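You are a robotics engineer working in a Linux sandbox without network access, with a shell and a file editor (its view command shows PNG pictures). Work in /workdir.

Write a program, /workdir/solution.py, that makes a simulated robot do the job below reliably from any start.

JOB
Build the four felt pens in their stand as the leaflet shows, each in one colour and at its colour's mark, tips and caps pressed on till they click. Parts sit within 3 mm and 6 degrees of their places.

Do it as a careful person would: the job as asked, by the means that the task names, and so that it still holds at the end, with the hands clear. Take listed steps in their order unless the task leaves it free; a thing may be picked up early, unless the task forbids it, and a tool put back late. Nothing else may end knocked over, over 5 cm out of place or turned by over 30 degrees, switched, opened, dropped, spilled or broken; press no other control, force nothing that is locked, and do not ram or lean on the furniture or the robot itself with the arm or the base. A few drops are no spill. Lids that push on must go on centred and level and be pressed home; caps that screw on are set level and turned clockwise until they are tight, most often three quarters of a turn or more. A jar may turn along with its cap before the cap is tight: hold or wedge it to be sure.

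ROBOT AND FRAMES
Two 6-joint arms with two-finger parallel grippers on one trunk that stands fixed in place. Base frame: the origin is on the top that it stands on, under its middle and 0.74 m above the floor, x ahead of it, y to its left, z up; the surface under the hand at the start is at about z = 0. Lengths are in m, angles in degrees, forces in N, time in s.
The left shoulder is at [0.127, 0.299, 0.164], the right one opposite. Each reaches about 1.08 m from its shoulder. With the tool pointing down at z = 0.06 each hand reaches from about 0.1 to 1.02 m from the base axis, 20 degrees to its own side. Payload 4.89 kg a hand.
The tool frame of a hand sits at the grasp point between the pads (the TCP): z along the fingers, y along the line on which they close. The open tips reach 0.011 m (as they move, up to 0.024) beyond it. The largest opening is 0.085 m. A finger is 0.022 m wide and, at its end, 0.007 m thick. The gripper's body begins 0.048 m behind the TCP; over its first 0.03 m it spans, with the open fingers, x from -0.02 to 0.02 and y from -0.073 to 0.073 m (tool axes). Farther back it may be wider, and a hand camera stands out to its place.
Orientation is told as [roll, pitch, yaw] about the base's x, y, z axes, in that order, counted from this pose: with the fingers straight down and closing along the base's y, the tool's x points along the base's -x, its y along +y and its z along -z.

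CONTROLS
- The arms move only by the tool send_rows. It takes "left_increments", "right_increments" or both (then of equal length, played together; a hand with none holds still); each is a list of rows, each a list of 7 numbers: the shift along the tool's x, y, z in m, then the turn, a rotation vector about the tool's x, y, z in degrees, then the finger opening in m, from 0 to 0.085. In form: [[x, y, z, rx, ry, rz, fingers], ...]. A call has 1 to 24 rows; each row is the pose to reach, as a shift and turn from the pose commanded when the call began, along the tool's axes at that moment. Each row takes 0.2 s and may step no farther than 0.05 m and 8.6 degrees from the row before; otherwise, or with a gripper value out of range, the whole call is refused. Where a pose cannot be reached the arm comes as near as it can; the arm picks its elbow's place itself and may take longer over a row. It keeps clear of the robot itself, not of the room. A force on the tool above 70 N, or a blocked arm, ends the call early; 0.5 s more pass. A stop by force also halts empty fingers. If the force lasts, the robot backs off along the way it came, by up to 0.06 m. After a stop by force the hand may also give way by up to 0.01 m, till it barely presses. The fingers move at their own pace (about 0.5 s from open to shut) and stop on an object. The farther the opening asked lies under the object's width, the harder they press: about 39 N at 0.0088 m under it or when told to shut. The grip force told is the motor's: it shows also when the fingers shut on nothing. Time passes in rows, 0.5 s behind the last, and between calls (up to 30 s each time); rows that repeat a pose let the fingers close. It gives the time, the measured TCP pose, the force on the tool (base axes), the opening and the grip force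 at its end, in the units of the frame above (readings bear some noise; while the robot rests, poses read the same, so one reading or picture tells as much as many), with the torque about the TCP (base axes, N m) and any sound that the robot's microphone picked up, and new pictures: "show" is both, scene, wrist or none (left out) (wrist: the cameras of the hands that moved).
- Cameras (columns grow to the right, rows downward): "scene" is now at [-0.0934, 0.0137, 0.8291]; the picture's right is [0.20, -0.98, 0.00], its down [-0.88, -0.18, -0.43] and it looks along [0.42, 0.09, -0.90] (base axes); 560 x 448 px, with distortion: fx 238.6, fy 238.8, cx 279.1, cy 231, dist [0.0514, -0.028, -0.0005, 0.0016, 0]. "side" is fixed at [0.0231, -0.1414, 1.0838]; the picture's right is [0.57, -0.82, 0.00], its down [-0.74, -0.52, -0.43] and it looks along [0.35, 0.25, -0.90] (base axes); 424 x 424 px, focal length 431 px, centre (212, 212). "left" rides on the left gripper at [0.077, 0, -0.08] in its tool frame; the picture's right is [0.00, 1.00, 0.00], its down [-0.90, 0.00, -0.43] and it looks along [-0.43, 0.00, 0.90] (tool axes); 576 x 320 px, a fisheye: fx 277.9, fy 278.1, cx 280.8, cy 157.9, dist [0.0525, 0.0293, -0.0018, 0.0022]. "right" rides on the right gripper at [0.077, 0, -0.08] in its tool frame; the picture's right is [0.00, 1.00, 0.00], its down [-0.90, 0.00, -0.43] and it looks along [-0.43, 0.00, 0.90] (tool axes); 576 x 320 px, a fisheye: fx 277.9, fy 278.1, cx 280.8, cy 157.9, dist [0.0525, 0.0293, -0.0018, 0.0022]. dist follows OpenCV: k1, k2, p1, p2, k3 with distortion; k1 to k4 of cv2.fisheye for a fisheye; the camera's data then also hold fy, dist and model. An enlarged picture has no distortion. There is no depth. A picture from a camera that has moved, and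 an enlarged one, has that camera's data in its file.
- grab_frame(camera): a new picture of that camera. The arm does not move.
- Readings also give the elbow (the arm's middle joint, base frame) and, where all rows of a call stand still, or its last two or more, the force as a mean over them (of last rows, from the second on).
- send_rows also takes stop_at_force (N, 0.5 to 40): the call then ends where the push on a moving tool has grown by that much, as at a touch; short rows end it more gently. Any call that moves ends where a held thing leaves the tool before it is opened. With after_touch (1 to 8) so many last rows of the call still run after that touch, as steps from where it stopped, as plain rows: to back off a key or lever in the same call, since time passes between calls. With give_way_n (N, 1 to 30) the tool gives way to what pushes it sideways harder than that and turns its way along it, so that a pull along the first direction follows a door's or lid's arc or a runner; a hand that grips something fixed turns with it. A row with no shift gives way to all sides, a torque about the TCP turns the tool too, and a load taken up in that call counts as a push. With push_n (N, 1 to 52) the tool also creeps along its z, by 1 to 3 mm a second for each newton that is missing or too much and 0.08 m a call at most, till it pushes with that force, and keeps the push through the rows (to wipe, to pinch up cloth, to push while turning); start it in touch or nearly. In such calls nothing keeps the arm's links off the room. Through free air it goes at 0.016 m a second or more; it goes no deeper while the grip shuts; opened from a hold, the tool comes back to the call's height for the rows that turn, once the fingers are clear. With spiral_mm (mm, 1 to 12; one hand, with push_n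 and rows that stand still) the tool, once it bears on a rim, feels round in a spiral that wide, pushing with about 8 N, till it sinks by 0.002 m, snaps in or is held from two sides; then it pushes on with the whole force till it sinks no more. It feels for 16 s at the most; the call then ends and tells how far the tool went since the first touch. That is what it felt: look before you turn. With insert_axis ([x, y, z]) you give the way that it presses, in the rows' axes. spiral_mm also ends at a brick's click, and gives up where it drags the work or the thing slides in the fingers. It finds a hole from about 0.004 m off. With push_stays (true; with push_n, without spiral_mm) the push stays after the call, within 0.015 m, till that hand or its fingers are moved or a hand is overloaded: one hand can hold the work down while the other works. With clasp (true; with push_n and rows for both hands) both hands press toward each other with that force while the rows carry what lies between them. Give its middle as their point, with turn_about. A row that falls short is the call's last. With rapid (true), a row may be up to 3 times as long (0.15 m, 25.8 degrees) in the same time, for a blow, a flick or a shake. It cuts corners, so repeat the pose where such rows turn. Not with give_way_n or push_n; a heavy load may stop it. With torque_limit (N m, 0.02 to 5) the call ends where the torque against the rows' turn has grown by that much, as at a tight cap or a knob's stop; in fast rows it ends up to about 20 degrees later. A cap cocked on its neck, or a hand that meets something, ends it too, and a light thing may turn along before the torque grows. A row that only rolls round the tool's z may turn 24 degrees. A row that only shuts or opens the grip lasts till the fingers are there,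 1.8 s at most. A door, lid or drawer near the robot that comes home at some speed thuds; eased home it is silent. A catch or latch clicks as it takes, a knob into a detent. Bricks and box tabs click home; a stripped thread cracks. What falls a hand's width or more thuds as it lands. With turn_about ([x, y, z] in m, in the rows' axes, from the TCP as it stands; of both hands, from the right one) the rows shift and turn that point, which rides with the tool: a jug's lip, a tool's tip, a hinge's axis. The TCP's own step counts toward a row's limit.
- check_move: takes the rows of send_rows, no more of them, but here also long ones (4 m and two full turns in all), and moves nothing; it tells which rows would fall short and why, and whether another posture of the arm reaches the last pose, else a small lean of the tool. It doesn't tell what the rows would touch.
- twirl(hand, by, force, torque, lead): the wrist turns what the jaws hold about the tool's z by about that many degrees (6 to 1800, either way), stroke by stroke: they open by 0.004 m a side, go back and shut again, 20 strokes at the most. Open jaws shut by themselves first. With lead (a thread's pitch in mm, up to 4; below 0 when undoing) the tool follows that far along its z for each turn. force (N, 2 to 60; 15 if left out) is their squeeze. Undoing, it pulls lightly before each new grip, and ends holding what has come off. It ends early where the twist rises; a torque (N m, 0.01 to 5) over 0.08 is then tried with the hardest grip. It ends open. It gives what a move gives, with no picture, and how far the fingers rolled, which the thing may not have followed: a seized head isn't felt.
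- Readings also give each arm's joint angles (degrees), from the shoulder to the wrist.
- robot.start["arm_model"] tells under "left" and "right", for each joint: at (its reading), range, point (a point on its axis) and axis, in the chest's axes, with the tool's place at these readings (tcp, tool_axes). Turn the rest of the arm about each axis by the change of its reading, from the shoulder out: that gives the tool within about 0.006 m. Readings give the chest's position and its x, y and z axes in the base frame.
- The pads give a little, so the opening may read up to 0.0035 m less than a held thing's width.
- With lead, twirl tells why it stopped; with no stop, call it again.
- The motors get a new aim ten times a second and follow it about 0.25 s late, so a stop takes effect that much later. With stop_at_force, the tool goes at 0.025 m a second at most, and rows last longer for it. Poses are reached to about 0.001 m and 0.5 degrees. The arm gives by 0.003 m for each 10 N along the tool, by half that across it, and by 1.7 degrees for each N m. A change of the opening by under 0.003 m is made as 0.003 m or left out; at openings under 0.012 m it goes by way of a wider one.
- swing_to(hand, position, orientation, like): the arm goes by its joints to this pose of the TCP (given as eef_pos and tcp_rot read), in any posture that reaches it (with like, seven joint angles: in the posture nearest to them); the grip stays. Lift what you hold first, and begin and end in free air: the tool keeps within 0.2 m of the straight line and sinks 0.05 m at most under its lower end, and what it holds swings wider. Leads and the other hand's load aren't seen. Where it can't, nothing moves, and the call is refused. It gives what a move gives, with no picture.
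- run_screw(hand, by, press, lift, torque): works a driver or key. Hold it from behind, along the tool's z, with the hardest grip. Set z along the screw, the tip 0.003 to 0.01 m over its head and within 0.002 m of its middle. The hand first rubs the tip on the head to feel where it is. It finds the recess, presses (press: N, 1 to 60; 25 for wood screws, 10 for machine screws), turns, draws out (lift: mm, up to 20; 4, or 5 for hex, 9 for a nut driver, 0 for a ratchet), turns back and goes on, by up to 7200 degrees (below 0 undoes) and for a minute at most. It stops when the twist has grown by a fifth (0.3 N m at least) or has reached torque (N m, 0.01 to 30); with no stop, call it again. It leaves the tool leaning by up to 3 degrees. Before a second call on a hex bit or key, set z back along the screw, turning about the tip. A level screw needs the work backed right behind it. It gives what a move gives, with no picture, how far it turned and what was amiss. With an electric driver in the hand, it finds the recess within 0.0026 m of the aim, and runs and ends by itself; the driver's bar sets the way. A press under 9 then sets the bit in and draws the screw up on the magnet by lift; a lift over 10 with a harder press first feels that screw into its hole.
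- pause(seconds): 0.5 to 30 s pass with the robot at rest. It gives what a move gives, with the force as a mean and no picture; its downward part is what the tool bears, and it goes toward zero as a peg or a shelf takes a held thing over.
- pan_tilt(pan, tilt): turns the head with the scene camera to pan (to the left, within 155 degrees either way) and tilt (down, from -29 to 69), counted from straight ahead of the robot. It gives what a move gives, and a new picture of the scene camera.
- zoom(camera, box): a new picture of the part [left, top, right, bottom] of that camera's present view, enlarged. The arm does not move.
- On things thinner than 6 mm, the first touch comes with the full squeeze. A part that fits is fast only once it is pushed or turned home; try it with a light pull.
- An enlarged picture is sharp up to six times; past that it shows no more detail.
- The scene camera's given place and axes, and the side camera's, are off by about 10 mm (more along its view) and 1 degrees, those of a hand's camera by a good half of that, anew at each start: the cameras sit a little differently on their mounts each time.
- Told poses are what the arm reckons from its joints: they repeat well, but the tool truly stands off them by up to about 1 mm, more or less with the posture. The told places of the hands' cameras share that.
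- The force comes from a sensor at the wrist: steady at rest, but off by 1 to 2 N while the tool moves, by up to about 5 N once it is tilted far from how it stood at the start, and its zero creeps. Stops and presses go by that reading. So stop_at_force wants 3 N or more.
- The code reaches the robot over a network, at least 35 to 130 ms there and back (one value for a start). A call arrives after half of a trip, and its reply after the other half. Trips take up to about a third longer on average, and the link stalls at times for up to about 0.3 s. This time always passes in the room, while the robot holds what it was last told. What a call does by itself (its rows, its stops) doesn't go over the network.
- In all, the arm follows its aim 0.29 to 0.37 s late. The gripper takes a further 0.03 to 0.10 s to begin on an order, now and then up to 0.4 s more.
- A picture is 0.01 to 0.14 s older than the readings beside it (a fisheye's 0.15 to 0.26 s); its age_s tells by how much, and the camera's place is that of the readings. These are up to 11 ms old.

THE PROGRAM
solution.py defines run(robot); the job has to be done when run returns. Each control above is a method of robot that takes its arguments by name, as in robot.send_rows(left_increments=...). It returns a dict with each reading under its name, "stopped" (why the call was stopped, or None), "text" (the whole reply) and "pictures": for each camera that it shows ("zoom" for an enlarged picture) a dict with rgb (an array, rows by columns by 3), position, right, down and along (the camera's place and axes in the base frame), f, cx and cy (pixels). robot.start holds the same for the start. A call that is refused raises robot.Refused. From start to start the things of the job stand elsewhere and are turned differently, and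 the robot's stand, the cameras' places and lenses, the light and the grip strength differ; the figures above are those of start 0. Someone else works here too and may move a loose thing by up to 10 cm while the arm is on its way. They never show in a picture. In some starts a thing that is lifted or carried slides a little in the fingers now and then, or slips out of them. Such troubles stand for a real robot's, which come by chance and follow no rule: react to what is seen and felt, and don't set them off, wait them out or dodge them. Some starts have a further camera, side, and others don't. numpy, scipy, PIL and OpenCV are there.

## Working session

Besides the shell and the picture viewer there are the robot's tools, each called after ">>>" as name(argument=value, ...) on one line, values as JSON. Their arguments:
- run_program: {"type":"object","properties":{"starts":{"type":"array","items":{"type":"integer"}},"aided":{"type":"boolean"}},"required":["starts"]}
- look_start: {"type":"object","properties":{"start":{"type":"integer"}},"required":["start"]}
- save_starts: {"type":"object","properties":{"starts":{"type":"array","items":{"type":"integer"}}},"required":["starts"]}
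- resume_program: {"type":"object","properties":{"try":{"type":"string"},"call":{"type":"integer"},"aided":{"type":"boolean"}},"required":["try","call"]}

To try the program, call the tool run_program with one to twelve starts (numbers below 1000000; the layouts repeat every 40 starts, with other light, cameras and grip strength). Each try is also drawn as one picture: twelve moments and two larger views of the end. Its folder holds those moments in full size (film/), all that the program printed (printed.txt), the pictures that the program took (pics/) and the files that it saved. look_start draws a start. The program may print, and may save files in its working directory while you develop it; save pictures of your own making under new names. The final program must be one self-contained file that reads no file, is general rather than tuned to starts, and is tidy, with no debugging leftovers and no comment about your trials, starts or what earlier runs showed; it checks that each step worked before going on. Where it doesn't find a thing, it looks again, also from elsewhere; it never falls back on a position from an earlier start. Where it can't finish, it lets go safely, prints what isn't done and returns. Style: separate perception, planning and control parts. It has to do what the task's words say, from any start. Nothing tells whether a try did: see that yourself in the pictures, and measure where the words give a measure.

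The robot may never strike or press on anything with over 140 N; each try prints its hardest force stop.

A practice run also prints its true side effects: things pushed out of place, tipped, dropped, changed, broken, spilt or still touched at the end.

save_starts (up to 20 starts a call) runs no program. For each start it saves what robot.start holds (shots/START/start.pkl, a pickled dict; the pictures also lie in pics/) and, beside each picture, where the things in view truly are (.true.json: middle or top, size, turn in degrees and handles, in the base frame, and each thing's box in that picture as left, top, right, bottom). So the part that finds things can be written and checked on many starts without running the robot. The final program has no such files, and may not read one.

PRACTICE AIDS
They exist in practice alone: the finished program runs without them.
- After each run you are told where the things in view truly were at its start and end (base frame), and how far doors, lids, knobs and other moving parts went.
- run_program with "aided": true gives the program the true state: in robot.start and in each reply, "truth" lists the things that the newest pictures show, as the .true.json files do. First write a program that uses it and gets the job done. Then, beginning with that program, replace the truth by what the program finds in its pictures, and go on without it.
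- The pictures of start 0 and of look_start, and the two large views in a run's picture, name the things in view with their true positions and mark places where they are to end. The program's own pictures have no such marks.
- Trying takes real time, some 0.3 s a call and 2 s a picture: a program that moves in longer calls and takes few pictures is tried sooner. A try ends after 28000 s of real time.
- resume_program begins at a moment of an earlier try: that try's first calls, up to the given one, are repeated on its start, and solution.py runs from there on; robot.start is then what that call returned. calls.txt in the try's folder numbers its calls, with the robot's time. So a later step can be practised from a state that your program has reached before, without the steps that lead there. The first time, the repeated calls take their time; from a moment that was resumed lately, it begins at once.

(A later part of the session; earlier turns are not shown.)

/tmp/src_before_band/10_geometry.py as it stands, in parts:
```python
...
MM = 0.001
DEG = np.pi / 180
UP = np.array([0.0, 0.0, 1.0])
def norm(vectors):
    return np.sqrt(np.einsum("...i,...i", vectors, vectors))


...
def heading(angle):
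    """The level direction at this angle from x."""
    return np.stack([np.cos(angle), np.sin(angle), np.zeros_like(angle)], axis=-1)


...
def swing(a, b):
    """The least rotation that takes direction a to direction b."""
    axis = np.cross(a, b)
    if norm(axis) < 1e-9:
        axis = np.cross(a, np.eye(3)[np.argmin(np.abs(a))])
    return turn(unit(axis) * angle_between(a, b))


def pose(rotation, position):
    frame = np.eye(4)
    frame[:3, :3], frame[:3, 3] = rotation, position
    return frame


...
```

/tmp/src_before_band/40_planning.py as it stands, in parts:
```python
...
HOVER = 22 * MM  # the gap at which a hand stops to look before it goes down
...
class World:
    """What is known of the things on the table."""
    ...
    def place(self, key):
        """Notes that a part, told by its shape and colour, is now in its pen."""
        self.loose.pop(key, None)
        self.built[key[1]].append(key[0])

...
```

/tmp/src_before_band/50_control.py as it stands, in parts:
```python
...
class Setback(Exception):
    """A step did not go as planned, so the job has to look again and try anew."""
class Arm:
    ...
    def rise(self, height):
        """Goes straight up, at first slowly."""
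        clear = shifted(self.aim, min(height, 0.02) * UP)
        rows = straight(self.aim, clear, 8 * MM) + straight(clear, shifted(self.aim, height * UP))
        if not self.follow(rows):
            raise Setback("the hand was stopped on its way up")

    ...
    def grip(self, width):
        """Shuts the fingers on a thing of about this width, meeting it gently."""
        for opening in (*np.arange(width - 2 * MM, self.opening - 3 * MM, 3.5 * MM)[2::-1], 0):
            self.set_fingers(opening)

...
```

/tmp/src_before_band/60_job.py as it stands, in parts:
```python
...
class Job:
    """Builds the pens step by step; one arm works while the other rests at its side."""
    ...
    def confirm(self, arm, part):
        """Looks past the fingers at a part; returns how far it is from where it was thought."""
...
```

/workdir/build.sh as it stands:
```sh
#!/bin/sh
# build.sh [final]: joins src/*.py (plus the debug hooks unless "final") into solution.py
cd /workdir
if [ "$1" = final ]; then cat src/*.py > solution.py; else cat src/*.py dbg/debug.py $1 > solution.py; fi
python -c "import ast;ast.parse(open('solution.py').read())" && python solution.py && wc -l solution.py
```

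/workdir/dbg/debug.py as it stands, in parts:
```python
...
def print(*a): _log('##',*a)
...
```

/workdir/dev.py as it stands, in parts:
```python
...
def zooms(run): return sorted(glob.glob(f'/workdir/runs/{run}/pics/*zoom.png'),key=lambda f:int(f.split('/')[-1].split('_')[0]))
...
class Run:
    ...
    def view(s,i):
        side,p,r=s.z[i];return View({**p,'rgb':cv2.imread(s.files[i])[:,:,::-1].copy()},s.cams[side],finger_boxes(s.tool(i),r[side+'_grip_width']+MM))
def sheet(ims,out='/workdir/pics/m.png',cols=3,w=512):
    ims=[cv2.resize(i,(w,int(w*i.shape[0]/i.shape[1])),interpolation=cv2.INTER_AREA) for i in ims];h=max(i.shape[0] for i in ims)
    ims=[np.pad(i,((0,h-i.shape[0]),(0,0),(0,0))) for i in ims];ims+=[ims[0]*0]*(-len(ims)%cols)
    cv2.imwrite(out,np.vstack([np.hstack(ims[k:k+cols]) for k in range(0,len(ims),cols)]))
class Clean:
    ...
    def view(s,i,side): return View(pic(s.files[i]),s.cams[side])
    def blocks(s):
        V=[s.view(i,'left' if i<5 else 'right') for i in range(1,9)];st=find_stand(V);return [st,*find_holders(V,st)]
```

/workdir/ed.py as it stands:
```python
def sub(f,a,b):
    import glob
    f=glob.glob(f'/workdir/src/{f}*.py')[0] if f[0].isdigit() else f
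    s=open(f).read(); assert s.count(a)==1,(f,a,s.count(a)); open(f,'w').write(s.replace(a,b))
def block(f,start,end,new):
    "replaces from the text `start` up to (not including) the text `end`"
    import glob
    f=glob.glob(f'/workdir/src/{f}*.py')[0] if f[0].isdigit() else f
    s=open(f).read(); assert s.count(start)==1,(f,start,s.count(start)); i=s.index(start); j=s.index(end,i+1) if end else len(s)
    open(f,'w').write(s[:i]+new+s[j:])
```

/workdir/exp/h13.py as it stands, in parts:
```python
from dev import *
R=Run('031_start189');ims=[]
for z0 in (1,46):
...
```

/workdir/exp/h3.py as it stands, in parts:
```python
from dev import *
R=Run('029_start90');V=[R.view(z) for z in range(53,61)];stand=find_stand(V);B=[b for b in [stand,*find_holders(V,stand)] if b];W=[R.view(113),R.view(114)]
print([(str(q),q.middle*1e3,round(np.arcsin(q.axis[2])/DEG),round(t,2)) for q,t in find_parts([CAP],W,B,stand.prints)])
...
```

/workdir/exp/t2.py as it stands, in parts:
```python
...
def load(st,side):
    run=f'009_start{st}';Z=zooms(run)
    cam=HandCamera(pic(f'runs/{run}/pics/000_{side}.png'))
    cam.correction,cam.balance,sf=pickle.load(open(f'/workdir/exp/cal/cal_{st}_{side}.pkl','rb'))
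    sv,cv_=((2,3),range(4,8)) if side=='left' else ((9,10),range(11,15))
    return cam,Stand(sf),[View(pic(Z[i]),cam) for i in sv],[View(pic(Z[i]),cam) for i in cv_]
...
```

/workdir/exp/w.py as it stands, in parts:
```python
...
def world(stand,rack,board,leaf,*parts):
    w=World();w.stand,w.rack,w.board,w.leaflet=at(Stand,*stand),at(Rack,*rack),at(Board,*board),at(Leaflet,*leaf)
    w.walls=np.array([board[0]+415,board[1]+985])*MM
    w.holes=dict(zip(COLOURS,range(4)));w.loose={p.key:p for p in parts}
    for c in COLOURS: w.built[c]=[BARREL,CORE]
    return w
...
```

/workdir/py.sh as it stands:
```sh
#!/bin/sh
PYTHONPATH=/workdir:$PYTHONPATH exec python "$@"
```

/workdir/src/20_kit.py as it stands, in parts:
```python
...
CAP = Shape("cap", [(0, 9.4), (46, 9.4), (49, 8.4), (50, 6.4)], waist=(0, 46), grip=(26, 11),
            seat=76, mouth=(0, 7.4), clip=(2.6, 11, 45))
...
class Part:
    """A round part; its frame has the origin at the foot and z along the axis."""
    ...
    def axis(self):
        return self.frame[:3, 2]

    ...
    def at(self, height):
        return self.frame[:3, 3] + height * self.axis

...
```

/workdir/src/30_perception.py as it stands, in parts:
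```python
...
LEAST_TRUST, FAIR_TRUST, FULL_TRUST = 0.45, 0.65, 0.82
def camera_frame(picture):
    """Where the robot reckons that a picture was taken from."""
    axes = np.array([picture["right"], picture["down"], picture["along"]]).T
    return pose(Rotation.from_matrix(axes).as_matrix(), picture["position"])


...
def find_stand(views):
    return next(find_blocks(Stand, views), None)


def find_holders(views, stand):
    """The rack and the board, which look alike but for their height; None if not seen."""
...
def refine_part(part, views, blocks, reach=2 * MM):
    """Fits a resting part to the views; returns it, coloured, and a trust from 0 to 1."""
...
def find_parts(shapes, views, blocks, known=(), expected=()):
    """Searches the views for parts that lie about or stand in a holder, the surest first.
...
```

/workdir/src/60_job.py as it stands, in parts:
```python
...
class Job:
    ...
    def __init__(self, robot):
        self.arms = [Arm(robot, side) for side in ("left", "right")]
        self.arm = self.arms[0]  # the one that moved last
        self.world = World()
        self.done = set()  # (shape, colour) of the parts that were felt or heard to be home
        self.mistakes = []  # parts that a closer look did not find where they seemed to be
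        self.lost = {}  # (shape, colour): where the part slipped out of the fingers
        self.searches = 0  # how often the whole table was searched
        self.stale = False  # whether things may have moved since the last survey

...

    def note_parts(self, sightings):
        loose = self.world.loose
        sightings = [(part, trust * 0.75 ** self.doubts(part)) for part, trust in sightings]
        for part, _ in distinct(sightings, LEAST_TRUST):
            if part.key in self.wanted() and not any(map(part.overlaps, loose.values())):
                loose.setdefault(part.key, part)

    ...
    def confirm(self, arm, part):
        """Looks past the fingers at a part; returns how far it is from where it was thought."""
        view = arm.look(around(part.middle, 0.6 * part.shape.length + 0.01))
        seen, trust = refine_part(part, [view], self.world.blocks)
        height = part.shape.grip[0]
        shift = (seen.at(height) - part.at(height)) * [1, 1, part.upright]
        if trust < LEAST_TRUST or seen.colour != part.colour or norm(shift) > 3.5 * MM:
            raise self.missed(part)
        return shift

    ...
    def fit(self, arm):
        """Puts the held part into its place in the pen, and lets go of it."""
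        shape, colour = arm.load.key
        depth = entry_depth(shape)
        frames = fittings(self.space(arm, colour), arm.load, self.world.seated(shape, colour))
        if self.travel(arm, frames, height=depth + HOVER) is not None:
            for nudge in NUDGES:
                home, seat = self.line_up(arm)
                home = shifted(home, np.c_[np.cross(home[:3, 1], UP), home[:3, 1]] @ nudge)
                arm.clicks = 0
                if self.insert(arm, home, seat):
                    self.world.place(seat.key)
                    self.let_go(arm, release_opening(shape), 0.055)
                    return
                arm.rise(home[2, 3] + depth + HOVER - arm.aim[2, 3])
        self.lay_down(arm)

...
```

```bash
cd /workdir && for r in 031_start189 029_start90; do grep -E ' z(11[2-9]) ' runs/$r/log.txt | grep -v stop | cut -c1-150 | head -16; echo; done; cat > exp/h15.py <<'E'
from dev import *
ims=[]
for r in ('031_start189','029_start90'):
  Z=zooms(r)
  for z in (113,114,115,118):
    im=cv2.imread(Z[z]);cv2.putText(im,str(z),(5,30),0,1,(0,255,255),2);ims.append(im)
sheet(ims,cols=4,w=280)
E
./py.sh exp/h15.py
```

```text
1670s c950 z112   clip 0.4 blue cap [133.4 156.1 103.9] yaw 17 pitch 90.0 0.77
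1670s c950 z112 DONE blue cap 1
1696s c962 z114   seen bla-cap:0.56
1696s c962 z114 inspect black cap [294.0 -183.9 9.1] yaw -83 pitch 1.6 moved [0.4 -0.8 -0.4]
1696s c962 z114 pick False right black cap w [84.8] None
1696s c962 z114 pick False left black cap w [0.0] None
1707s c967 z115   confirm right black cap [-0.0 0.2 0.0] 0.72 tilt 0 open [55.5]
1716s c973 z115 pick True right black cap w [50.0] [5.2 25.3 15.6][-0.00 -1.00 -0.03]
1730s c979 z115 laid [385.2 -240.8 74.3]
1742s c988 z117   seen bla-cap:0.83
1742s c988 z117 inspect black cap [376.6 -241.5 9.4] yaw 89 pitch 1.1 moved [-3.4 -1.5 0.0]
1754s c994 z118   confirm right black cap [-0.2 0.1 0.0] 0.94 tilt 24 open [26.9]
1766s c1001 z118 pick True right black cap w [18.4] [15.7 -1.1 28.4][-0.91 -0.00 -0.42]
1775s c1006 z119   held 0.93 foot [0.1 1.2 -1.3] tilt [0.1 0.2 -0.2]
1775s c1006 z119   seat [184.6 151.5 80.0] stand 0.00 [0.0 0.0 0.0] pen 0.92 [-0.5 0.7 -0.0]
1782s c1009 z119 insert True black cap off [0.6 0.6 1.2] F [2.2 2.1 5.4]

1569s c961 z112   clip -0.4 blue cap [242.6 -77.1 102.7] yaw -20 pitch 89.9 0.77
1569s c961 z112 DONE blue cap 1
1582s c970 z114   seen bla-cap:0.67
1582s c970 z114 inspect black cap [385.1 -307.1 23.1] yaw -161 pitch 41.8 moved [-0.0 0.2 1.1]
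1596s c976 z115   confirm right black cap [1.3 -0.1 0.0] 0.52 tilt 3 open [34.4]
1607s c983 z115 pick True right black cap w [21.2] [17.2 -0.0 43.1][-0.71 -0.00 -0.71]
1615s c988 z116   held 0.67 foot [-0.6 1.0 3.6] tilt [-0.0 -0.6 0.0]
1615s c988 z116   seat [282.7 -42.7 78.8] stand 0.00 [0.0 0.0 0.0] pen 0.84 [1.1 0.2 0.2]
1620s c991 z116 insert False black cap off [0.7 -0.6 42.2] F [-0.5 -0.3 3.2]
1623s c994 z117   held 0.75 foot [-1.0 0.3 0.5] tilt [0.3 -1.4 -0.2]
1623s c994 z117   seat [282.9 -42.8 78.8] stand 0.00 [0.0 0.0 0.0] pen 0.84 [1.2 0.1 0.2]
1628s c997 z117 insert False black cap off [0.1 0.5 42.8] F [-0.9 -1.1 2.9]
1630s c1000 z118   held 0.81 foot [0.1 -0.3 0.6] tilt [0.2 -0.4 -0.2]
1630s c1000 z118   seat [282.8 -42.7 78.8] stand 0.00 [0.0 0.0 0.0] pen 0.84 [1.1 0.2 0.2]
1635s c1003 z118 insert False black cap off [0.1 -0.2 42.1] F [-0.7 -0.9 2.1]
1638s c1006 z119   held 0.77 foot [-0.3 -0.2 -0.0] tilt [0.1 -0.8 -0.1]
```

View /workdir/pics/m.png

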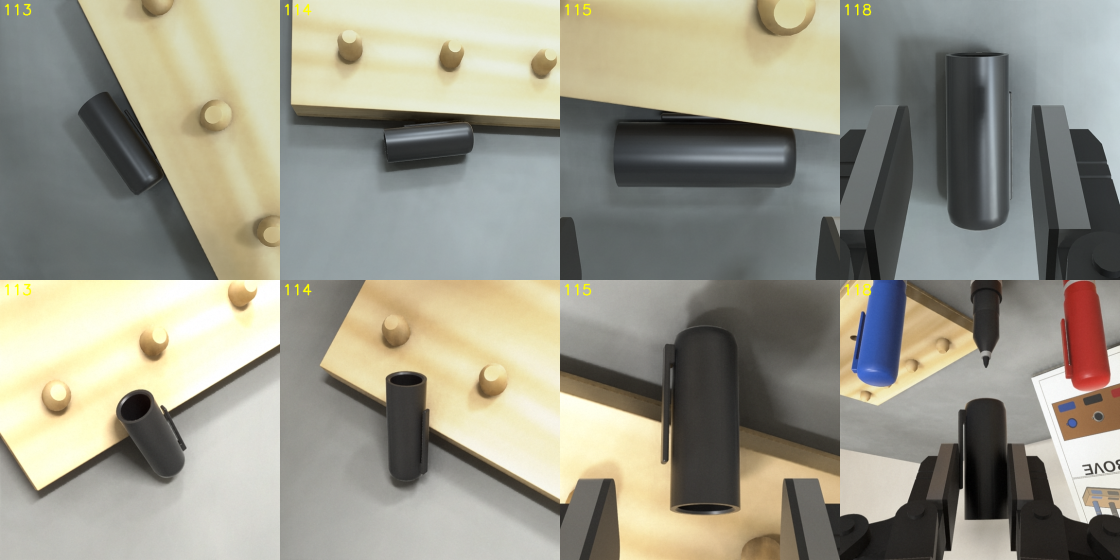

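```bash
cd /workdir && python - <<'E'
from ed import *
sub('60','''        self.lost = {}  #''','''        self.misread = {}  # (shape, colour): a cap as it seemed to lie, but the wrong way round
        self.lost = {}  #''')
sub('60','''    def note_parts(self, sightings):''','''    def righted(self, part):
        """A part, end for end if a closer look found it the other way round at this place."""
        wrong = self.misread.get(part.key)
        same = wrong and max(norm(wrong.at(0) - part.at(0)), norm(wrong.top - part.top)) < 0.012
        return part.reverse if same else part

    def note_parts(self, sightings):''')
sub('60','loose.setdefault(part.key, part)','loose.setdefault(part.key, self.righted(part))')
sub('60','''        height = part.shape.grip[0]
        shift =''','''        if part.shape is CAP:
            _, trust_reversed = refine_part(part.reverse, [view], self.world.blocks)
            if trust_reversed > max(trust, LEAST_TRUST) + 0.05:
                self.misread[part.key] = part
                raise Setback(f"the {part} is the other way round")
        height = part.shape.grip[0]
        shift =''')
sub('60','''                arm.rise(home[2, 3] + depth + HOVER - arm.aim[2, 3])
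''','''                print(f"The {seat} did not go in.")
                arm.rise(home[2, 3] + depth + HOVER - arm.aim[2, 3])
''')
E
for f in runs/0{27,29,30,31}_*/log.txt; do n=$(grep 'insert False' $f | awk '{print $6,$7}' | sort | uniq -c | tr -s ' \n' ' '); [ -n "$n" ] && echo $f $n; done
echo; cat runs/0{27,29,30,31}_*/log.txt | grep '##' | cut -d' ' -f4- | sed -E 's/(red|green|blue)/X/' | cut -c1-90 | sort | uniq -c | sort -rn
echo; grep -h ' confirm ' runs/0{27,29,30,31}_*/log.txt | sed -E 's/.* confirm \w+ (.*) \[.*\] ([0-9.]+) tilt.*/\2 \1/' | sort -n | head -14 | tr '\n' ';'
echo; grep -H ' held ' runs/0{27,29,30,31}_*/log.txt | awk '{print $5,$1,$3}' | sort -n | head -6
```

```text
runs/029_start100/log.txt 1 red tip
runs/029_start90/log.txt 11 black cap
runs/031_start175/log.txt 1 red barrel
runs/031_start186/log.txt 2 green tip

     32 ## All four pens are built.
     15 ## Looking again, since the hand was stopped on its way.
      6 ## The X tip slipped out of the fingers.
      5 ## Looking again, since the black tip is not where it was.
      5 ## Looking again, since the X tip is not where it was.
      4 ## The X cap slipped out of the fingers.
      3 ## Looking again, since the black ink core is not where it was.
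      3 ## Looking again, since the X tip is missing.
      2 ## The X ink core slipped out of the fingers.
      2 ## Looking again, since the X cap is not where it was.
      1 ## The black ink core slipped out of the fingers.
      1 ## The black cap slipped out of the fingers.
      1 ## Looking again, since the stand has moved.
      1 ## Looking again, since the black tip is missing.
      1 ## Looking again, since the X ink core is not where it was.
      1 ## LEANT ['the left forearm leant on something, up to 16 N']
      1 ## LEANT ['the left forearm leant on something, up to 11 N']
      1 ## LEANT ['the left forearm leant on something, up to 10 N']

0.52 black cap;0.67 green barrel;0.69 green barrel;0.72 black barrel;0.72 black cap;0.72 green barrel;0.73 black barrel;0.73 green barrel;0.73 green barrel;0.73 green barrel;0.73 green barrel;0.74 black barrel;0.75 green barrel;0.75 red barrel;
stopped runs/027_start47/log.txt:934s z76
stopped runs/027_start54/log.txt:1021s z73
stopped runs/027_start81/log.txt:1098s z80
stopped runs/027_start81/log.txt:1525s z113
stopped runs/027_start81/log.txt:982s z69
stopped runs/027_start91/log.txt:1118s z77
```

```bash
cd /workdir && cat > exp/h19.py <<'E'
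"gaps in clean runs: finds the pictures right before each extra survey"
from dev import *
ims=[]
for run in sys.argv[1:]:
    Z=zooms(run);P=[json.load(open(f.replace('.png','.json')))['position'] for f in Z]
    hi=[p[2]>.36 for p in P]
    for z in range(24,len(Z)-4):
        if all(hi[z:z+4]) and not hi[z-1]:
            print(run,z)
            if len(ims)<12 and not(run.endswith('204') and z>130):
              for k in (z-3,z-2,z-1):
                im=cv2.imread(Z[k]);cv2.putText(im,f'{run[-3:]} {k}',(5,30),0,1,(0,255,255),2);ims.append(im)
sheet(ims,cols=6,w=230)
E
./py.sh exp/h19.py 032_start224 032_start204
```

```text
032_start224 52
032_start204 58
032_start204 68
032_start204 125
032_start204 148
032_start204 181
```

View /workdir/pics/m.png

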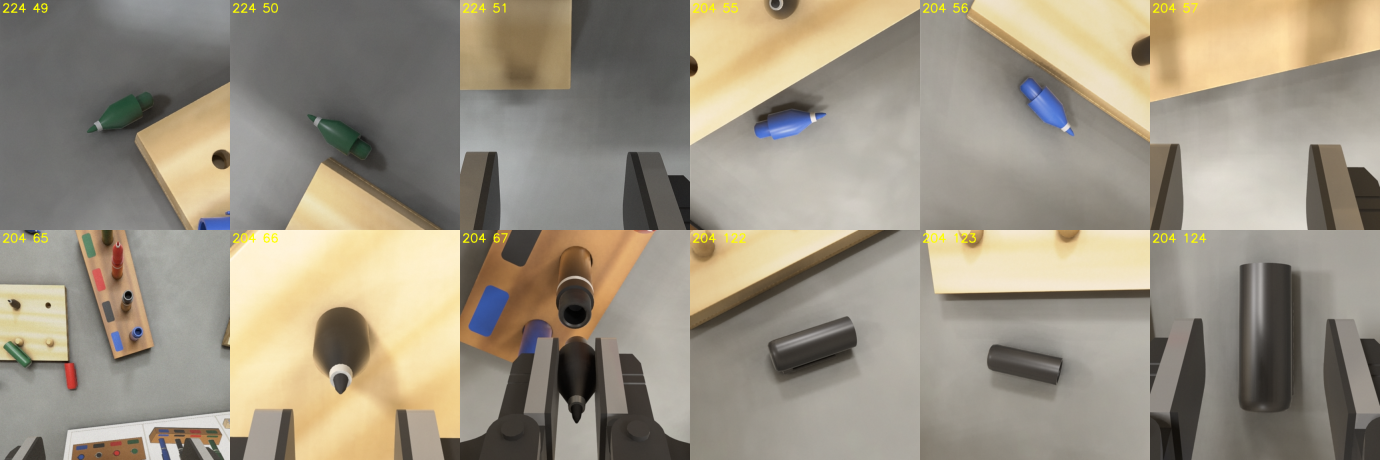

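```bash
cd /workdir && grep -l LEANT runs/0{27,29,30,31}_*/log.txt; cat > exp/h20.py <<'E'
from dev import *
def mk(mid,y,p,c='black'):
    ax=np.cos(p*DEG)*heading(y*DEG)+np.sin(p*DEG)*UP;return Part(CAP,c,pose(swing(UP,ax),np.array(mid)*MM-ax*.025))
def job(B):
    j=Job.__new__(Job);j.world=World();j.world.stand,j.world.rack,j.world.board=B;j.misread={};j.mistakes=[];j.arms=[];return j
C=Clean('032_start204');cases=[(C.blocks(),mk([352.5,-260.7,8.6],74,0),C.view(135,'right'),[C.view(z,'right') for z in (133,134)]),(C.blocks(),mk([183,99.8,25],0,90),C.view(147,'left'),None)]
for r,P in (('031_start189',mk([294,-183.9,9.1],-83,1.6)),('029_start90',mk([385.1,-307.1,23.1],-161,41.8))):
    R=Run(r);V=[R.view(i) for i in range(R.o,R.o+8)];st=find_stand(V);cases.append(([st,*find_holders(V,st)],P,R.view(115),[R.view(113),R.view(114)]))
for B,P,v,W in cases:
    j=job(B);arm=types.SimpleNamespace(look=lambda p:v)
    if W: print('close search:',[(round(q.axis@P.axis),round(t,2)) for q,t in find_parts([CAP],W,B,[],[P])])
    for k in range(2):
        j.world.loose={};j.note_parts([(P,.7)]);Q=j.world.loose[P.key]
        try: print('  ',round(Q.axis@P.axis),j.confirm(arm,Q)*1e3)
        except Setback as e: print('  ',round(Q.axis@P.axis),e)
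E
timeout 500 ./py.sh exp/h20.py; ./build.sh; awk 'length>100' src/*.py
```

```text
runs/030_start137/log.txt
close search: [(-1, 0.8)]
   1 the black cap is the other way round
   -1 [ 0.4 -1.5 -0. ]
   1 the black cap is the other way round
   -1 [-0.4 -0.1 -0.8]
close search: [(-1, 0.84)]
   1 the black cap is the other way round
   -1 [-0.2  0.9  0. ]
close search: [(-1, 0.66)]
   1 the black cap is the other way round
   -1 [ 2.7  0.1 -0. ]
2544 solution.py
```

>>> run_program(starts=[90,204,247,251,254,256,257,263])

```text
start 90: the program ran to its end; ended at 1758 s after 1052 calls; force stops 0; side effects: none; picture: runs/033_start90/film.png
truly, at the start (base frame, m): pen stand middle [0.297, -0.02, 0.015], turned -138.0 degrees; felt pen barrel middle [0.326, 0.238, 0.048], turned -94.0 degrees; ink core middle [0.267, 0.298, 0.039], turned -94.0 degrees; felt pen barrel middle [0.335, 0.349, 0.048], turned -94.0 degrees; ink core middle [0.258, 0.187, 0.039], turned -94.0 degrees; felt pen barrel middle [0.322, 0.182, 0.048], turned -94.0 degrees; ink core middle [0.271, 0.354, 0.039], turned -94.0 degrees; felt pen barrel middle [0.331, 0.294, 0.048], turned -94.0 degrees; ink core middle [0.263, 0.243, 0.039], turned -94.0 degrees; felt pen tip middle [0.321, -0.382, 0.007], turned 170.0 degrees; felt pen cap middle [0.354, -0.204, 0.024], turned 57.0 degrees; felt pen tip middle [0.231, -0.296, 0.007], turned 113.0 degrees; felt pen cap middle [0.431, -0.117, 0.008], turned -26.0 degrees; felt pen tip middle [0.283, -0.227, 0.027], turned -90.0 degrees; felt pen cap middle [0.387, -0.306, 0.022], turned 99.0 degrees; felt pen tip middle [0.237, -0.157, 0.007], turned -56.0 degrees
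truly, at the end (base frame, m): pen stand middle [0.297, -0.02, 0.015], turned -139.0 degrees; felt pen barrel middle [0.36, 0.026, 0.048], turned 11.0 degrees; ink core middle [0.36, 0.026, 0.047], turned -74.0 degrees; felt pen barrel middle [0.321, -0.009, 0.048], turned -49.0 degrees; ink core middle [0.321, -0.008, 0.047], turned -45.0 degrees; felt pen barrel middle [0.283, -0.043, 0.048], turned -122.0 degrees; ink core middle [0.282, -0.043, 0.047], turned 131.0 degrees; felt pen barrel middle [0.243, -0.077, 0.048], turned -62.0 degrees; ink core middle [0.243, -0.078, 0.047], turned -59.0 degrees; felt pen tip middle [0.36, 0.026, 0.103], turned -30.0 degrees; felt pen cap middle [0.359, 0.025, 0.105], turned -139.0 degrees; felt pen tip middle [0.321, -0.009, 0.103], turned 165.0 degrees; felt pen cap middle [0.32, -0.01, 0.105], turned -136.0 degrees; felt pen tip middle [0.283, -0.043, 0.103], turned -31.0 degrees; felt pen cap middle [0.282, -0.044, 0.105], turned -139.0 degrees; felt pen tip middle [0.243, -0.077, 0.103], turned 180.0 degrees
1758s c1052 z116 All four pens are built. (1 setbacks, cpu 142)

start 204: the program ran to its end; ended at 1499 s after 913 calls; force stops 0; side effects: none; picture: runs/033_start204/film.png
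truly, at the start (base frame, m): pen stand middle [0.213, 0.003, 0.015], turned 18.0 degrees; felt pen barrel middle [0.28, 0.301, 0.048], turned -100.0 degrees; ink core middle [0.227, 0.367, 0.039], turned -100.0 degrees; felt pen barrel middle [0.3, 0.411, 0.048], turned -100.0 degrees; ink core middle [0.207, 0.257, 0.039], turned -100.0 degrees; felt pen barrel middle [0.27, 0.246, 0.048], turned -100.0 degrees; ink core middle [0.237, 0.422, 0.039], turned -100.0 degrees; felt pen barrel middle [0.29, 0.356, 0.048], turned -100.0 degrees; ink core middle [0.217, 0.312, 0.039], turned -100.0 degrees; felt pen tip middle [0.233, -0.289, 0.027], turned -90.0 degrees; felt pen cap middle [0.319, -0.178, 0.025], turned 134.0 degrees; felt pen tip middle [0.233, -0.233, 0.027], turned -90.0 degrees; felt pen cap middle [0.36, -0.087, 0.008], turned 94.0 degrees; felt pen tip middle [0.233, -0.177, 0.027], turned -90.0 degrees; felt pen cap middle [0.377, -0.262, 0.008], turned -10.0 degrees; felt pen tip middle [0.186, -0.149, 0.007], turned -105.0 degrees
truly, at the end (base frame, m): pen stand middle [0.213, 0.003, 0.015], turned 18.0 degrees; felt pen barrel middle [0.136, -0.014, 0.048], turned -175.0 degrees; ink core middle [0.136, -0.014, 0.047], turned 57.0 degrees; felt pen barrel middle [0.186, 0.002, 0.048], turned -69.0 degrees; ink core middle [0.186, 0.002, 0.047], turned 131.0 degrees; felt pen barrel middle [0.235, 0.018, 0.048], turned -1.0 degrees; ink core middle [0.235, 0.018, 0.047], turned 62.0 degrees; felt pen barrel middle [0.285, 0.034, 0.048], turned -116.0 degrees; ink core middle [0.285, 0.035, 0.047], turned 84.0 degrees; felt pen tip middle [0.136, -0.014, 0.103], turned -61.0 degrees; felt pen cap middle [0.137, -0.013, 0.105], turned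 18.0 degrees; felt pen tip middle [0.186, 0.002, 0.103], turned 30.0 degrees; felt pen cap middle [0.187, 0.003, 0.105], turned 18.0 degrees; felt pen tip middle [0.235, 0.018, 0.103], turned 15.0 degrees; felt pen cap middle [0.237, 0.019, 0.105], turned 17.0 degrees; felt pen tip middle [0.285, 0.034, 0.104], turned -16.0 degrees
1499s c913 z97 All four pens are built. (0 setbacks, cpu 109)

start 247: the program ran to its end; ended at 1486 s after 935 calls; force stops 0; side effects: none; picture: runs/033_start247/film.png
truly, at the start (base frame, m): pen stand middle [0.318, 0.006, 0.015], turned -59.0 degrees; felt pen barrel middle [0.334, 0.263, 0.048], turned -88.0 degrees; ink core middle [0.268, 0.316, 0.039], turned -88.0 degrees; felt pen barrel middle [0.33, 0.375, 0.048], turned -88.0 degrees; ink core middle [0.272, 0.205, 0.039], turned -88.0 degrees; felt pen barrel middle [0.336, 0.207, 0.048], turned -88.0 degrees; ink core middle [0.266, 0.372, 0.039], turned -88.0 degrees; felt pen barrel middle [0.332, 0.319, 0.048], turned -88.0 degrees; ink core middle [0.27, 0.261, 0.039], turned -88.0 degrees; felt pen tip middle [0.212, -0.346, 0.007], turned 159.0 degrees; felt pen cap middle [0.428, -0.256, 0.008], turned 11.0 degrees; felt pen tip middle [0.218, -0.274, 0.007], turned 78.0 degrees; felt pen cap middle [0.348, -0.171, 0.041], turned 0.0 degrees; felt pen tip middle [0.24, -0.226, 0.007], turned 73.0 degrees; felt pen cap middle [0.348, -0.283, 0.041], turned 0.0 degrees; felt pen tip middle [0.207, -0.201, 0.007], turned -70.0 degrees
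truly, at the end (base frame, m): pen stand middle [0.317, 0.006, 0.015], turned -59.0 degrees; felt pen barrel middle [0.283, 0.077, 0.048], turned -44.0 degrees; ink core middle [0.283, 0.076, 0.047], turned -98.0 degrees; felt pen barrel middle [0.311, 0.033, 0.048], turned -52.0 degrees; ink core middle [0.311, 0.033, 0.047], turned -41.0 degrees; felt pen barrel middle [0.338, -0.012, 0.048], turned -44.0 degrees; ink core middle [0.338, -0.012, 0.047], turned 124.0 degrees; felt pen barrel middle [0.365, -0.056, 0.048], turned -43.0 degrees; ink core middle [0.365, -0.057, 0.047], turned -56.0 degrees; felt pen tip middle [0.283, 0.077, 0.104], turned 164.0 degrees; felt pen cap middle [0.284, 0.076, 0.105], turned -60.0 degrees; felt pen tip middle [0.31, 0.033, 0.103], turned -150.0 degrees; felt pen cap middle [0.311, 0.032, 0.105], turned -59.0 degrees; felt pen tip middle [0.338, -0.012, 0.103], turned 74.0 degrees; felt pen cap middle [0.338, -0.013, 0.105], turned -58.0 degrees; felt pen tip middle [0.365, -0.056, 0.103], turned -162.0 degrees
1486s c935 z105 All four pens are built. (1 setbacks, cpu 104)

start 251: the program ran to its end; ended at 1803 s after 1073 calls; force stops 0; side effects: none; picture: runs/033_start251/film.png
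truly, at the start (base frame, m): pen stand middle [0.276, -0.018, 0.015], turned -6.0 degrees; felt pen barrel middle [0.341, 0.238, 0.048], turned -98.0 degrees; ink core middle [0.285, 0.302, 0.039], turned -98.0 degrees; felt pen barrel middle [0.356, 0.349, 0.048], turned -98.0 degrees; ink core middle [0.27, 0.192, 0.039], turned -98.0 degrees; felt pen barrel middle [0.333, 0.183, 0.048], turned -98.0 degrees; ink core middle [0.293, 0.358, 0.039], turned -98.0 degrees; felt pen barrel middle [0.349, 0.294, 0.048], turned -98.0 degrees; ink core middle [0.278, 0.247, 0.039], turned -98.0 degrees; felt pen tip middle [0.237, -0.336, 0.007], turned 72.0 degrees; felt pen cap middle [0.328, -0.258, 0.025], turned -107.0 degrees; felt pen tip middle [0.283, -0.283, 0.027], turned -90.0 degrees; felt pen cap middle [0.373, -0.13, 0.02], turned -173.0 degrees; felt pen tip middle [0.219, -0.248, 0.007], turned -34.0 degrees; felt pen cap middle [0.368, -0.318, 0.025], turned -14.0 degrees; felt pen tip middle [0.214, -0.193, 0.007], turned -66.0 degrees
truly, at the end (base frame, m): pen stand middle [0.276, -0.019, 0.015], turned -6.0 degrees; felt pen barrel middle [0.199, -0.003, 0.048], turned -37.0 degrees; ink core middle [0.2, -0.003, 0.047], turned -62.0 degrees; felt pen barrel middle [0.251, -0.008, 0.048], turned -51.0 degrees; ink core middle [0.251, -0.007, 0.047], turned -75.0 degrees; felt pen barrel middle [0.303, -0.013, 0.048], turned -37.0 degrees; ink core middle [0.303, -0.012, 0.047], turned -69.0 degrees; felt pen barrel middle [0.355, -0.018, 0.048], turned -51.0 degrees; ink core middle [0.355, -0.019, 0.047], turned -74.0 degrees; felt pen tip middle [0.199, -0.003, 0.103], turned 74.0 degrees; felt pen cap middle [0.201, -0.003, 0.105],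 turned -6.0 degrees; felt pen tip middle [0.252, -0.008, 0.103], turned 30.0 degrees; felt pen cap middle [0.253, -0.008, 0.105], turned -5.0 degrees; felt pen tip middle [0.303, -0.013, 0.103], turned 75.0 degrees; felt pen cap middle [0.304, -0.013, 0.105], turned -5.0 degrees; felt pen tip middle [0.355, -0.018, 0.103], turned 89.0 degrees
1803s c1073 z108 All four pens are built. (0 setbacks, cpu 128)

start 254: the program ran to its end; ended at 1598 s after 974 calls; force stops 0; side effects: none; picture: runs/033_start254/film.png
truly, at the start (base frame, m): pen stand middle [0.331, 0.088, 0.015], turned 57.0 degrees; felt pen barrel middle [0.335, 0.32, 0.048], turned -85.0 degrees; ink core middle [0.266, 0.37, 0.039], turned -85.0 degrees; felt pen barrel middle [0.325, 0.431, 0.048], turned -85.0 degrees; ink core middle [0.277, 0.258, 0.039], turned -85.0 degrees; felt pen barrel middle [0.341, 0.264, 0.048], turned -85.0 degrees; ink core middle [0.261, 0.425, 0.039], turned -85.0 degrees; felt pen barrel middle [0.33, 0.376, 0.048], turned -85.0 degrees; ink core middle [0.272, 0.314, 0.039], turned -85.0 degrees; felt pen tip middle [0.232, -0.271, 0.007], turned -119.0 degrees; felt pen cap middle [0.327, -0.188, 0.025], turned 171.0 degrees; felt pen tip middle [0.242, -0.205, 0.007], turned 73.0 degrees; felt pen cap middle [0.392, -0.138, 0.018], turned 89.0 degrees; felt pen tip middle [0.283, -0.177, 0.027], turned -90.0 degrees; felt pen cap middle [0.355, -0.25, 0.025], turned 89.0 degrees; felt pen tip middle [0.238, -0.125, 0.007], turned -61.0 degrees
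truly, at the end (base frame, m): pen stand middle [0.331, 0.088, 0.015], turned 57.0 degrees; felt pen barrel middle [0.282, 0.027, 0.048], turned -102.0 degrees; ink core middle [0.282, 0.027, 0.047], turned 124.0 degrees; felt pen barrel middle [0.31, 0.07, 0.048], turned -28.0 degrees; ink core middle [0.311, 0.071, 0.047], turned -10.0 degrees; felt pen barrel middle [0.339, 0.114, 0.048], turned 26.0 degrees; ink core middle [0.339, 0.114, 0.047], turned 141.0 degrees; felt pen barrel middle [0.367, 0.158, 0.048], turned -12.0 degrees; ink core middle [0.367, 0.157, 0.047], turned -48.0 degrees; felt pen tip middle [0.282, 0.027, 0.103], turned -120.0 degrees; felt pen cap middle [0.283, 0.028, 0.105], turned 57.0 degrees; felt pen tip middle [0.311, 0.07, 0.103], turned -167.0 degrees; felt pen cap middle [0.311, 0.071, 0.105], turned 57.0 degrees; felt pen tip middle [0.339, 0.114, 0.103], turned 31.0 degrees; felt pen cap middle [0.339, 0.115, 0.105], turned 57.0 degrees; felt pen tip middle [0.367, 0.158, 0.103], turned -4.0 degrees
1598s c974 z111 All four pens are built. (0 setbacks, cpu 123)

start 256: the program ran to its end; ended at 2133 s after 1270 calls; force stops 0; side effects: none; picture: runs/033_start256/film.png
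truly, at the start (base frame, m): pen stand middle [0.272, 0.049, 0.015], turned 40.0 degrees; felt pen barrel middle [0.328, 0.252, 0.048], turned -94.0 degrees; ink core middle [0.269, 0.313, 0.039], turned -94.0 degrees; felt pen barrel middle [0.337, 0.364, 0.048], turned -94.0 degrees; ink core middle [0.26, 0.201, 0.039], turned -94.0 degrees; felt pen barrel middle [0.324, 0.196, 0.048], turned -94.0 degrees; ink core middle [0.273, 0.369, 0.039], turned -94.0 degrees; felt pen barrel middle [0.333, 0.308, 0.048], turned -94.0 degrees; ink core middle [0.265, 0.257, 0.039], turned -94.0 degrees; felt pen tip middle [0.268, -0.379, 0.007], turned -69.0 degrees; felt pen cap middle [0.325, -0.238, 0.025], turned -25.0 degrees; felt pen tip middle [0.283, -0.283, 0.027], turned -90.0 degrees; felt pen cap middle [0.348, -0.171, 0.041], turned 0.0 degrees; felt pen tip middle [0.283, -0.227, 0.027], turned -90.0 degrees; felt pen cap middle [0.397, -0.267, 0.018], turned 98.0 degrees; felt pen tip middle [0.206, -0.173, 0.007], turned -123.0 degrees
truly, at the end (base frame, m): pen stand middle [0.272, 0.049, 0.015], turned 40.0 degrees; felt pen barrel middle [0.208, 0.004, 0.048], turned -122.0 degrees; ink core middle [0.208, 0.005, 0.047], turned -120.0 degrees; felt pen barrel middle [0.248, 0.038, 0.048], turned -44.0 degrees; ink core middle [0.248, 0.038, 0.047], turned -66.0 degrees; felt pen barrel middle [0.287, 0.072, 0.048], turned 11.0 degrees; ink core middle [0.287, 0.072, 0.047], turned 156.0 degrees; felt pen barrel middle [0.327, 0.105, 0.048], turned -32.0 degrees; ink core middle [0.327, 0.105, 0.047], turned -57.0 degrees; felt pen tip middle [0.208, 0.004, 0.103], turned 30.0 degrees; felt pen cap middle [0.209, 0.005, 0.105], turned 41.0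 degrees; felt pen cap middle [0.249, 0.039, 0.105], turned 40.0 degrees; felt pen tip middle [0.287, 0.072, 0.103], turned 90.0 degrees; felt pen cap middle [0.288, 0.072, 0.105], turned 39.0 degrees; felt pen tip middle [0.327, 0.105, 0.103], turned 64.0 degrees; felt pen cap middle [0.328, 0.106, 0.105], turned 40.0 degrees
2133s c1270 z163 All four pens are built. (6 setbacks, cpu 189)

start 257: the program ran to its end; ended at 1920 s after 1087 calls; force stops 0; side effects: none; picture: runs/033_start257/film.png
truly, at the start (base frame, m): pen stand middle [0.332, 0.007, 0.015], turned -142.0 degrees; felt pen barrel middle [0.326, 0.22, 0.048], turned -89.0 degrees; ink core middle [0.261, 0.275, 0.039], turned -89.0 degrees; felt pen barrel middle [0.324, 0.332, 0.048], turned -89.0 degrees; ink core middle [0.262, 0.163, 0.039], turned -89.0 degrees; felt pen barrel middle [0.326, 0.164, 0.048], turned -89.0 degrees; ink core middle [0.26, 0.331, 0.039], turned -89.0 degrees; felt pen barrel middle [0.325, 0.276, 0.048], turned -89.0 degrees; ink core middle [0.262, 0.219, 0.039], turned -89.0 degrees; felt pen tip middle [0.247, -0.388, 0.007], turned 104.0 degrees; felt pen cap middle [0.391, -0.211, 0.008], turned -1.0 degrees; felt pen tip middle [0.206, -0.309, 0.007], turned 46.0 degrees; felt pen cap middle [0.302, -0.113, 0.008], turned 85.0 degrees; felt pen tip middle [0.242, -0.218, 0.007], turned -85.0 degrees; felt pen cap middle [0.348, -0.283, 0.041], turned 0.0 degrees; felt pen tip middle [0.236, -0.173, 0.007], turned -123.0 degrees
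truly, at the end (base frame, m): pen stand middle [0.332, 0.007, 0.015], turned -142.0 degrees; felt pen barrel middle [0.399, 0.05, 0.048], turned 16.0 degrees; ink core middle [0.399, 0.05, 0.047], turned -32.0 degrees; felt pen barrel middle [0.358, 0.017, 0.048], turned -56.0 degrees; ink core middle [0.358, 0.017, 0.047], turned -50.0 degrees; felt pen barrel middle [0.317, -0.015, 0.048], turned 16.0 degrees; ink core middle [0.317, -0.015, 0.047], turned 141.0 degrees; felt pen barrel middle [0.276, -0.048, 0.048], turned -47.0 degrees; ink core middle [0.276, -0.048, 0.047], turned -41.0 degrees; felt pen tip middle [0.399, 0.05, 0.104], turned 61.0 degrees; felt pen cap middle [0.398, 0.049, 0.105], turned -141.0 degrees; felt pen tip middle [0.358, 0.017, 0.103], turned 60.0 degrees; felt pen cap middle [0.357, 0.016, 0.105], turned -139.0 degrees; felt pen tip middle [0.317, -0.015, 0.103], turned -121.0 degrees; felt pen cap middle [0.316, -0.016, 0.105], turned -142.0 degrees; felt pen tip middle [0.276, -0.048, 0.103], turned -62.0 degrees
1920s c1087 z124 All four pens are built. (3 setbacks, cpu 150)

start 263: the program ran to its end; ended at 2466 s after 1371 calls; force stops 0; side effects: none; picture: runs/033_start263/film.png
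truly, at the start (base frame, m): pen stand middle [0.303, 0.108, 0.015], turned 7.0 degrees; felt pen barrel middle [0.334, 0.318, 0.048], turned -105.0 degrees; ink core middle [0.287, 0.389, 0.039], turned -105.0 degrees; felt pen barrel middle [0.363, 0.426, 0.048], turned -105.0 degrees; ink core middle [0.257, 0.281, 0.039], turned -105.0 degrees; felt pen barrel middle [0.319, 0.264, 0.048], turned -105.0 degrees; ink core middle [0.302, 0.443, 0.039], turned -105.0 degrees; felt pen barrel middle [0.349, 0.372, 0.048], turned -105.0 degrees; ink core middle [0.272, 0.335, 0.039], turned -105.0 degrees; felt pen tip middle [0.23, -0.239, 0.007], turned -127.0 degrees; felt pen cap middle [0.395, -0.171, 0.008], turned 177.0 degrees; felt pen tip middle [0.235, -0.192, 0.007], turned -49.0 degrees; felt pen cap middle [0.32, -0.022, 0.008], turned 105.0 degrees; felt pen tip middle [0.234, -0.151, 0.007], turned -56.0 degrees; felt pen cap middle [0.334, -0.17, 0.025], turned -60.0 degrees; felt pen tip middle [0.215, -0.101, 0.007], turned -13.0 degrees
truly, at the end (base frame, m): pen stand middle [0.29, 0.101, 0.015], turned 5.0 degrees; felt pen barrel middle [0.212, 0.102, 0.048], turned -35.0 degrees; ink core middle [0.212, 0.102, 0.047], turned 120.0 degrees; felt pen barrel middle [0.264, 0.107, 0.048], turned -45.0 degrees; ink core middle [0.263, 0.107, 0.047], turned -82.0 degrees; felt pen barrel middle [0.316, 0.111, 0.048], turned -36.0 degrees; ink core middle [0.316, 0.111, 0.047], turned -18.0 degrees; felt pen barrel middle [0.368, 0.116, 0.048], turned -46.0 degrees; ink core middle [0.368, 0.117, 0.047], turned 65.0 degrees; felt pen tip middle [0.383, 0.16, 0.007], turned 108.0 degrees; felt pen cap middle [0.395, -0.171, 0.008], turned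 177.0 degrees; felt pen tip middle [0.264, 0.106, 0.103], turned -47.0 degrees; felt pen cap middle [0.265, 0.107, 0.105], turned 6.0 degrees; felt pen tip middle [0.316, 0.111, 0.103], turned -50.0 degrees; felt pen cap middle [0.317, 0.111, 0.105], turned 5.0 degrees; felt pen tip middle [0.367, 0.116, 0.103], turned -92.0 degrees
2466s c1371 z192 Not fitted: green tip, green cap. (11 setbacks, cpu 331)
```

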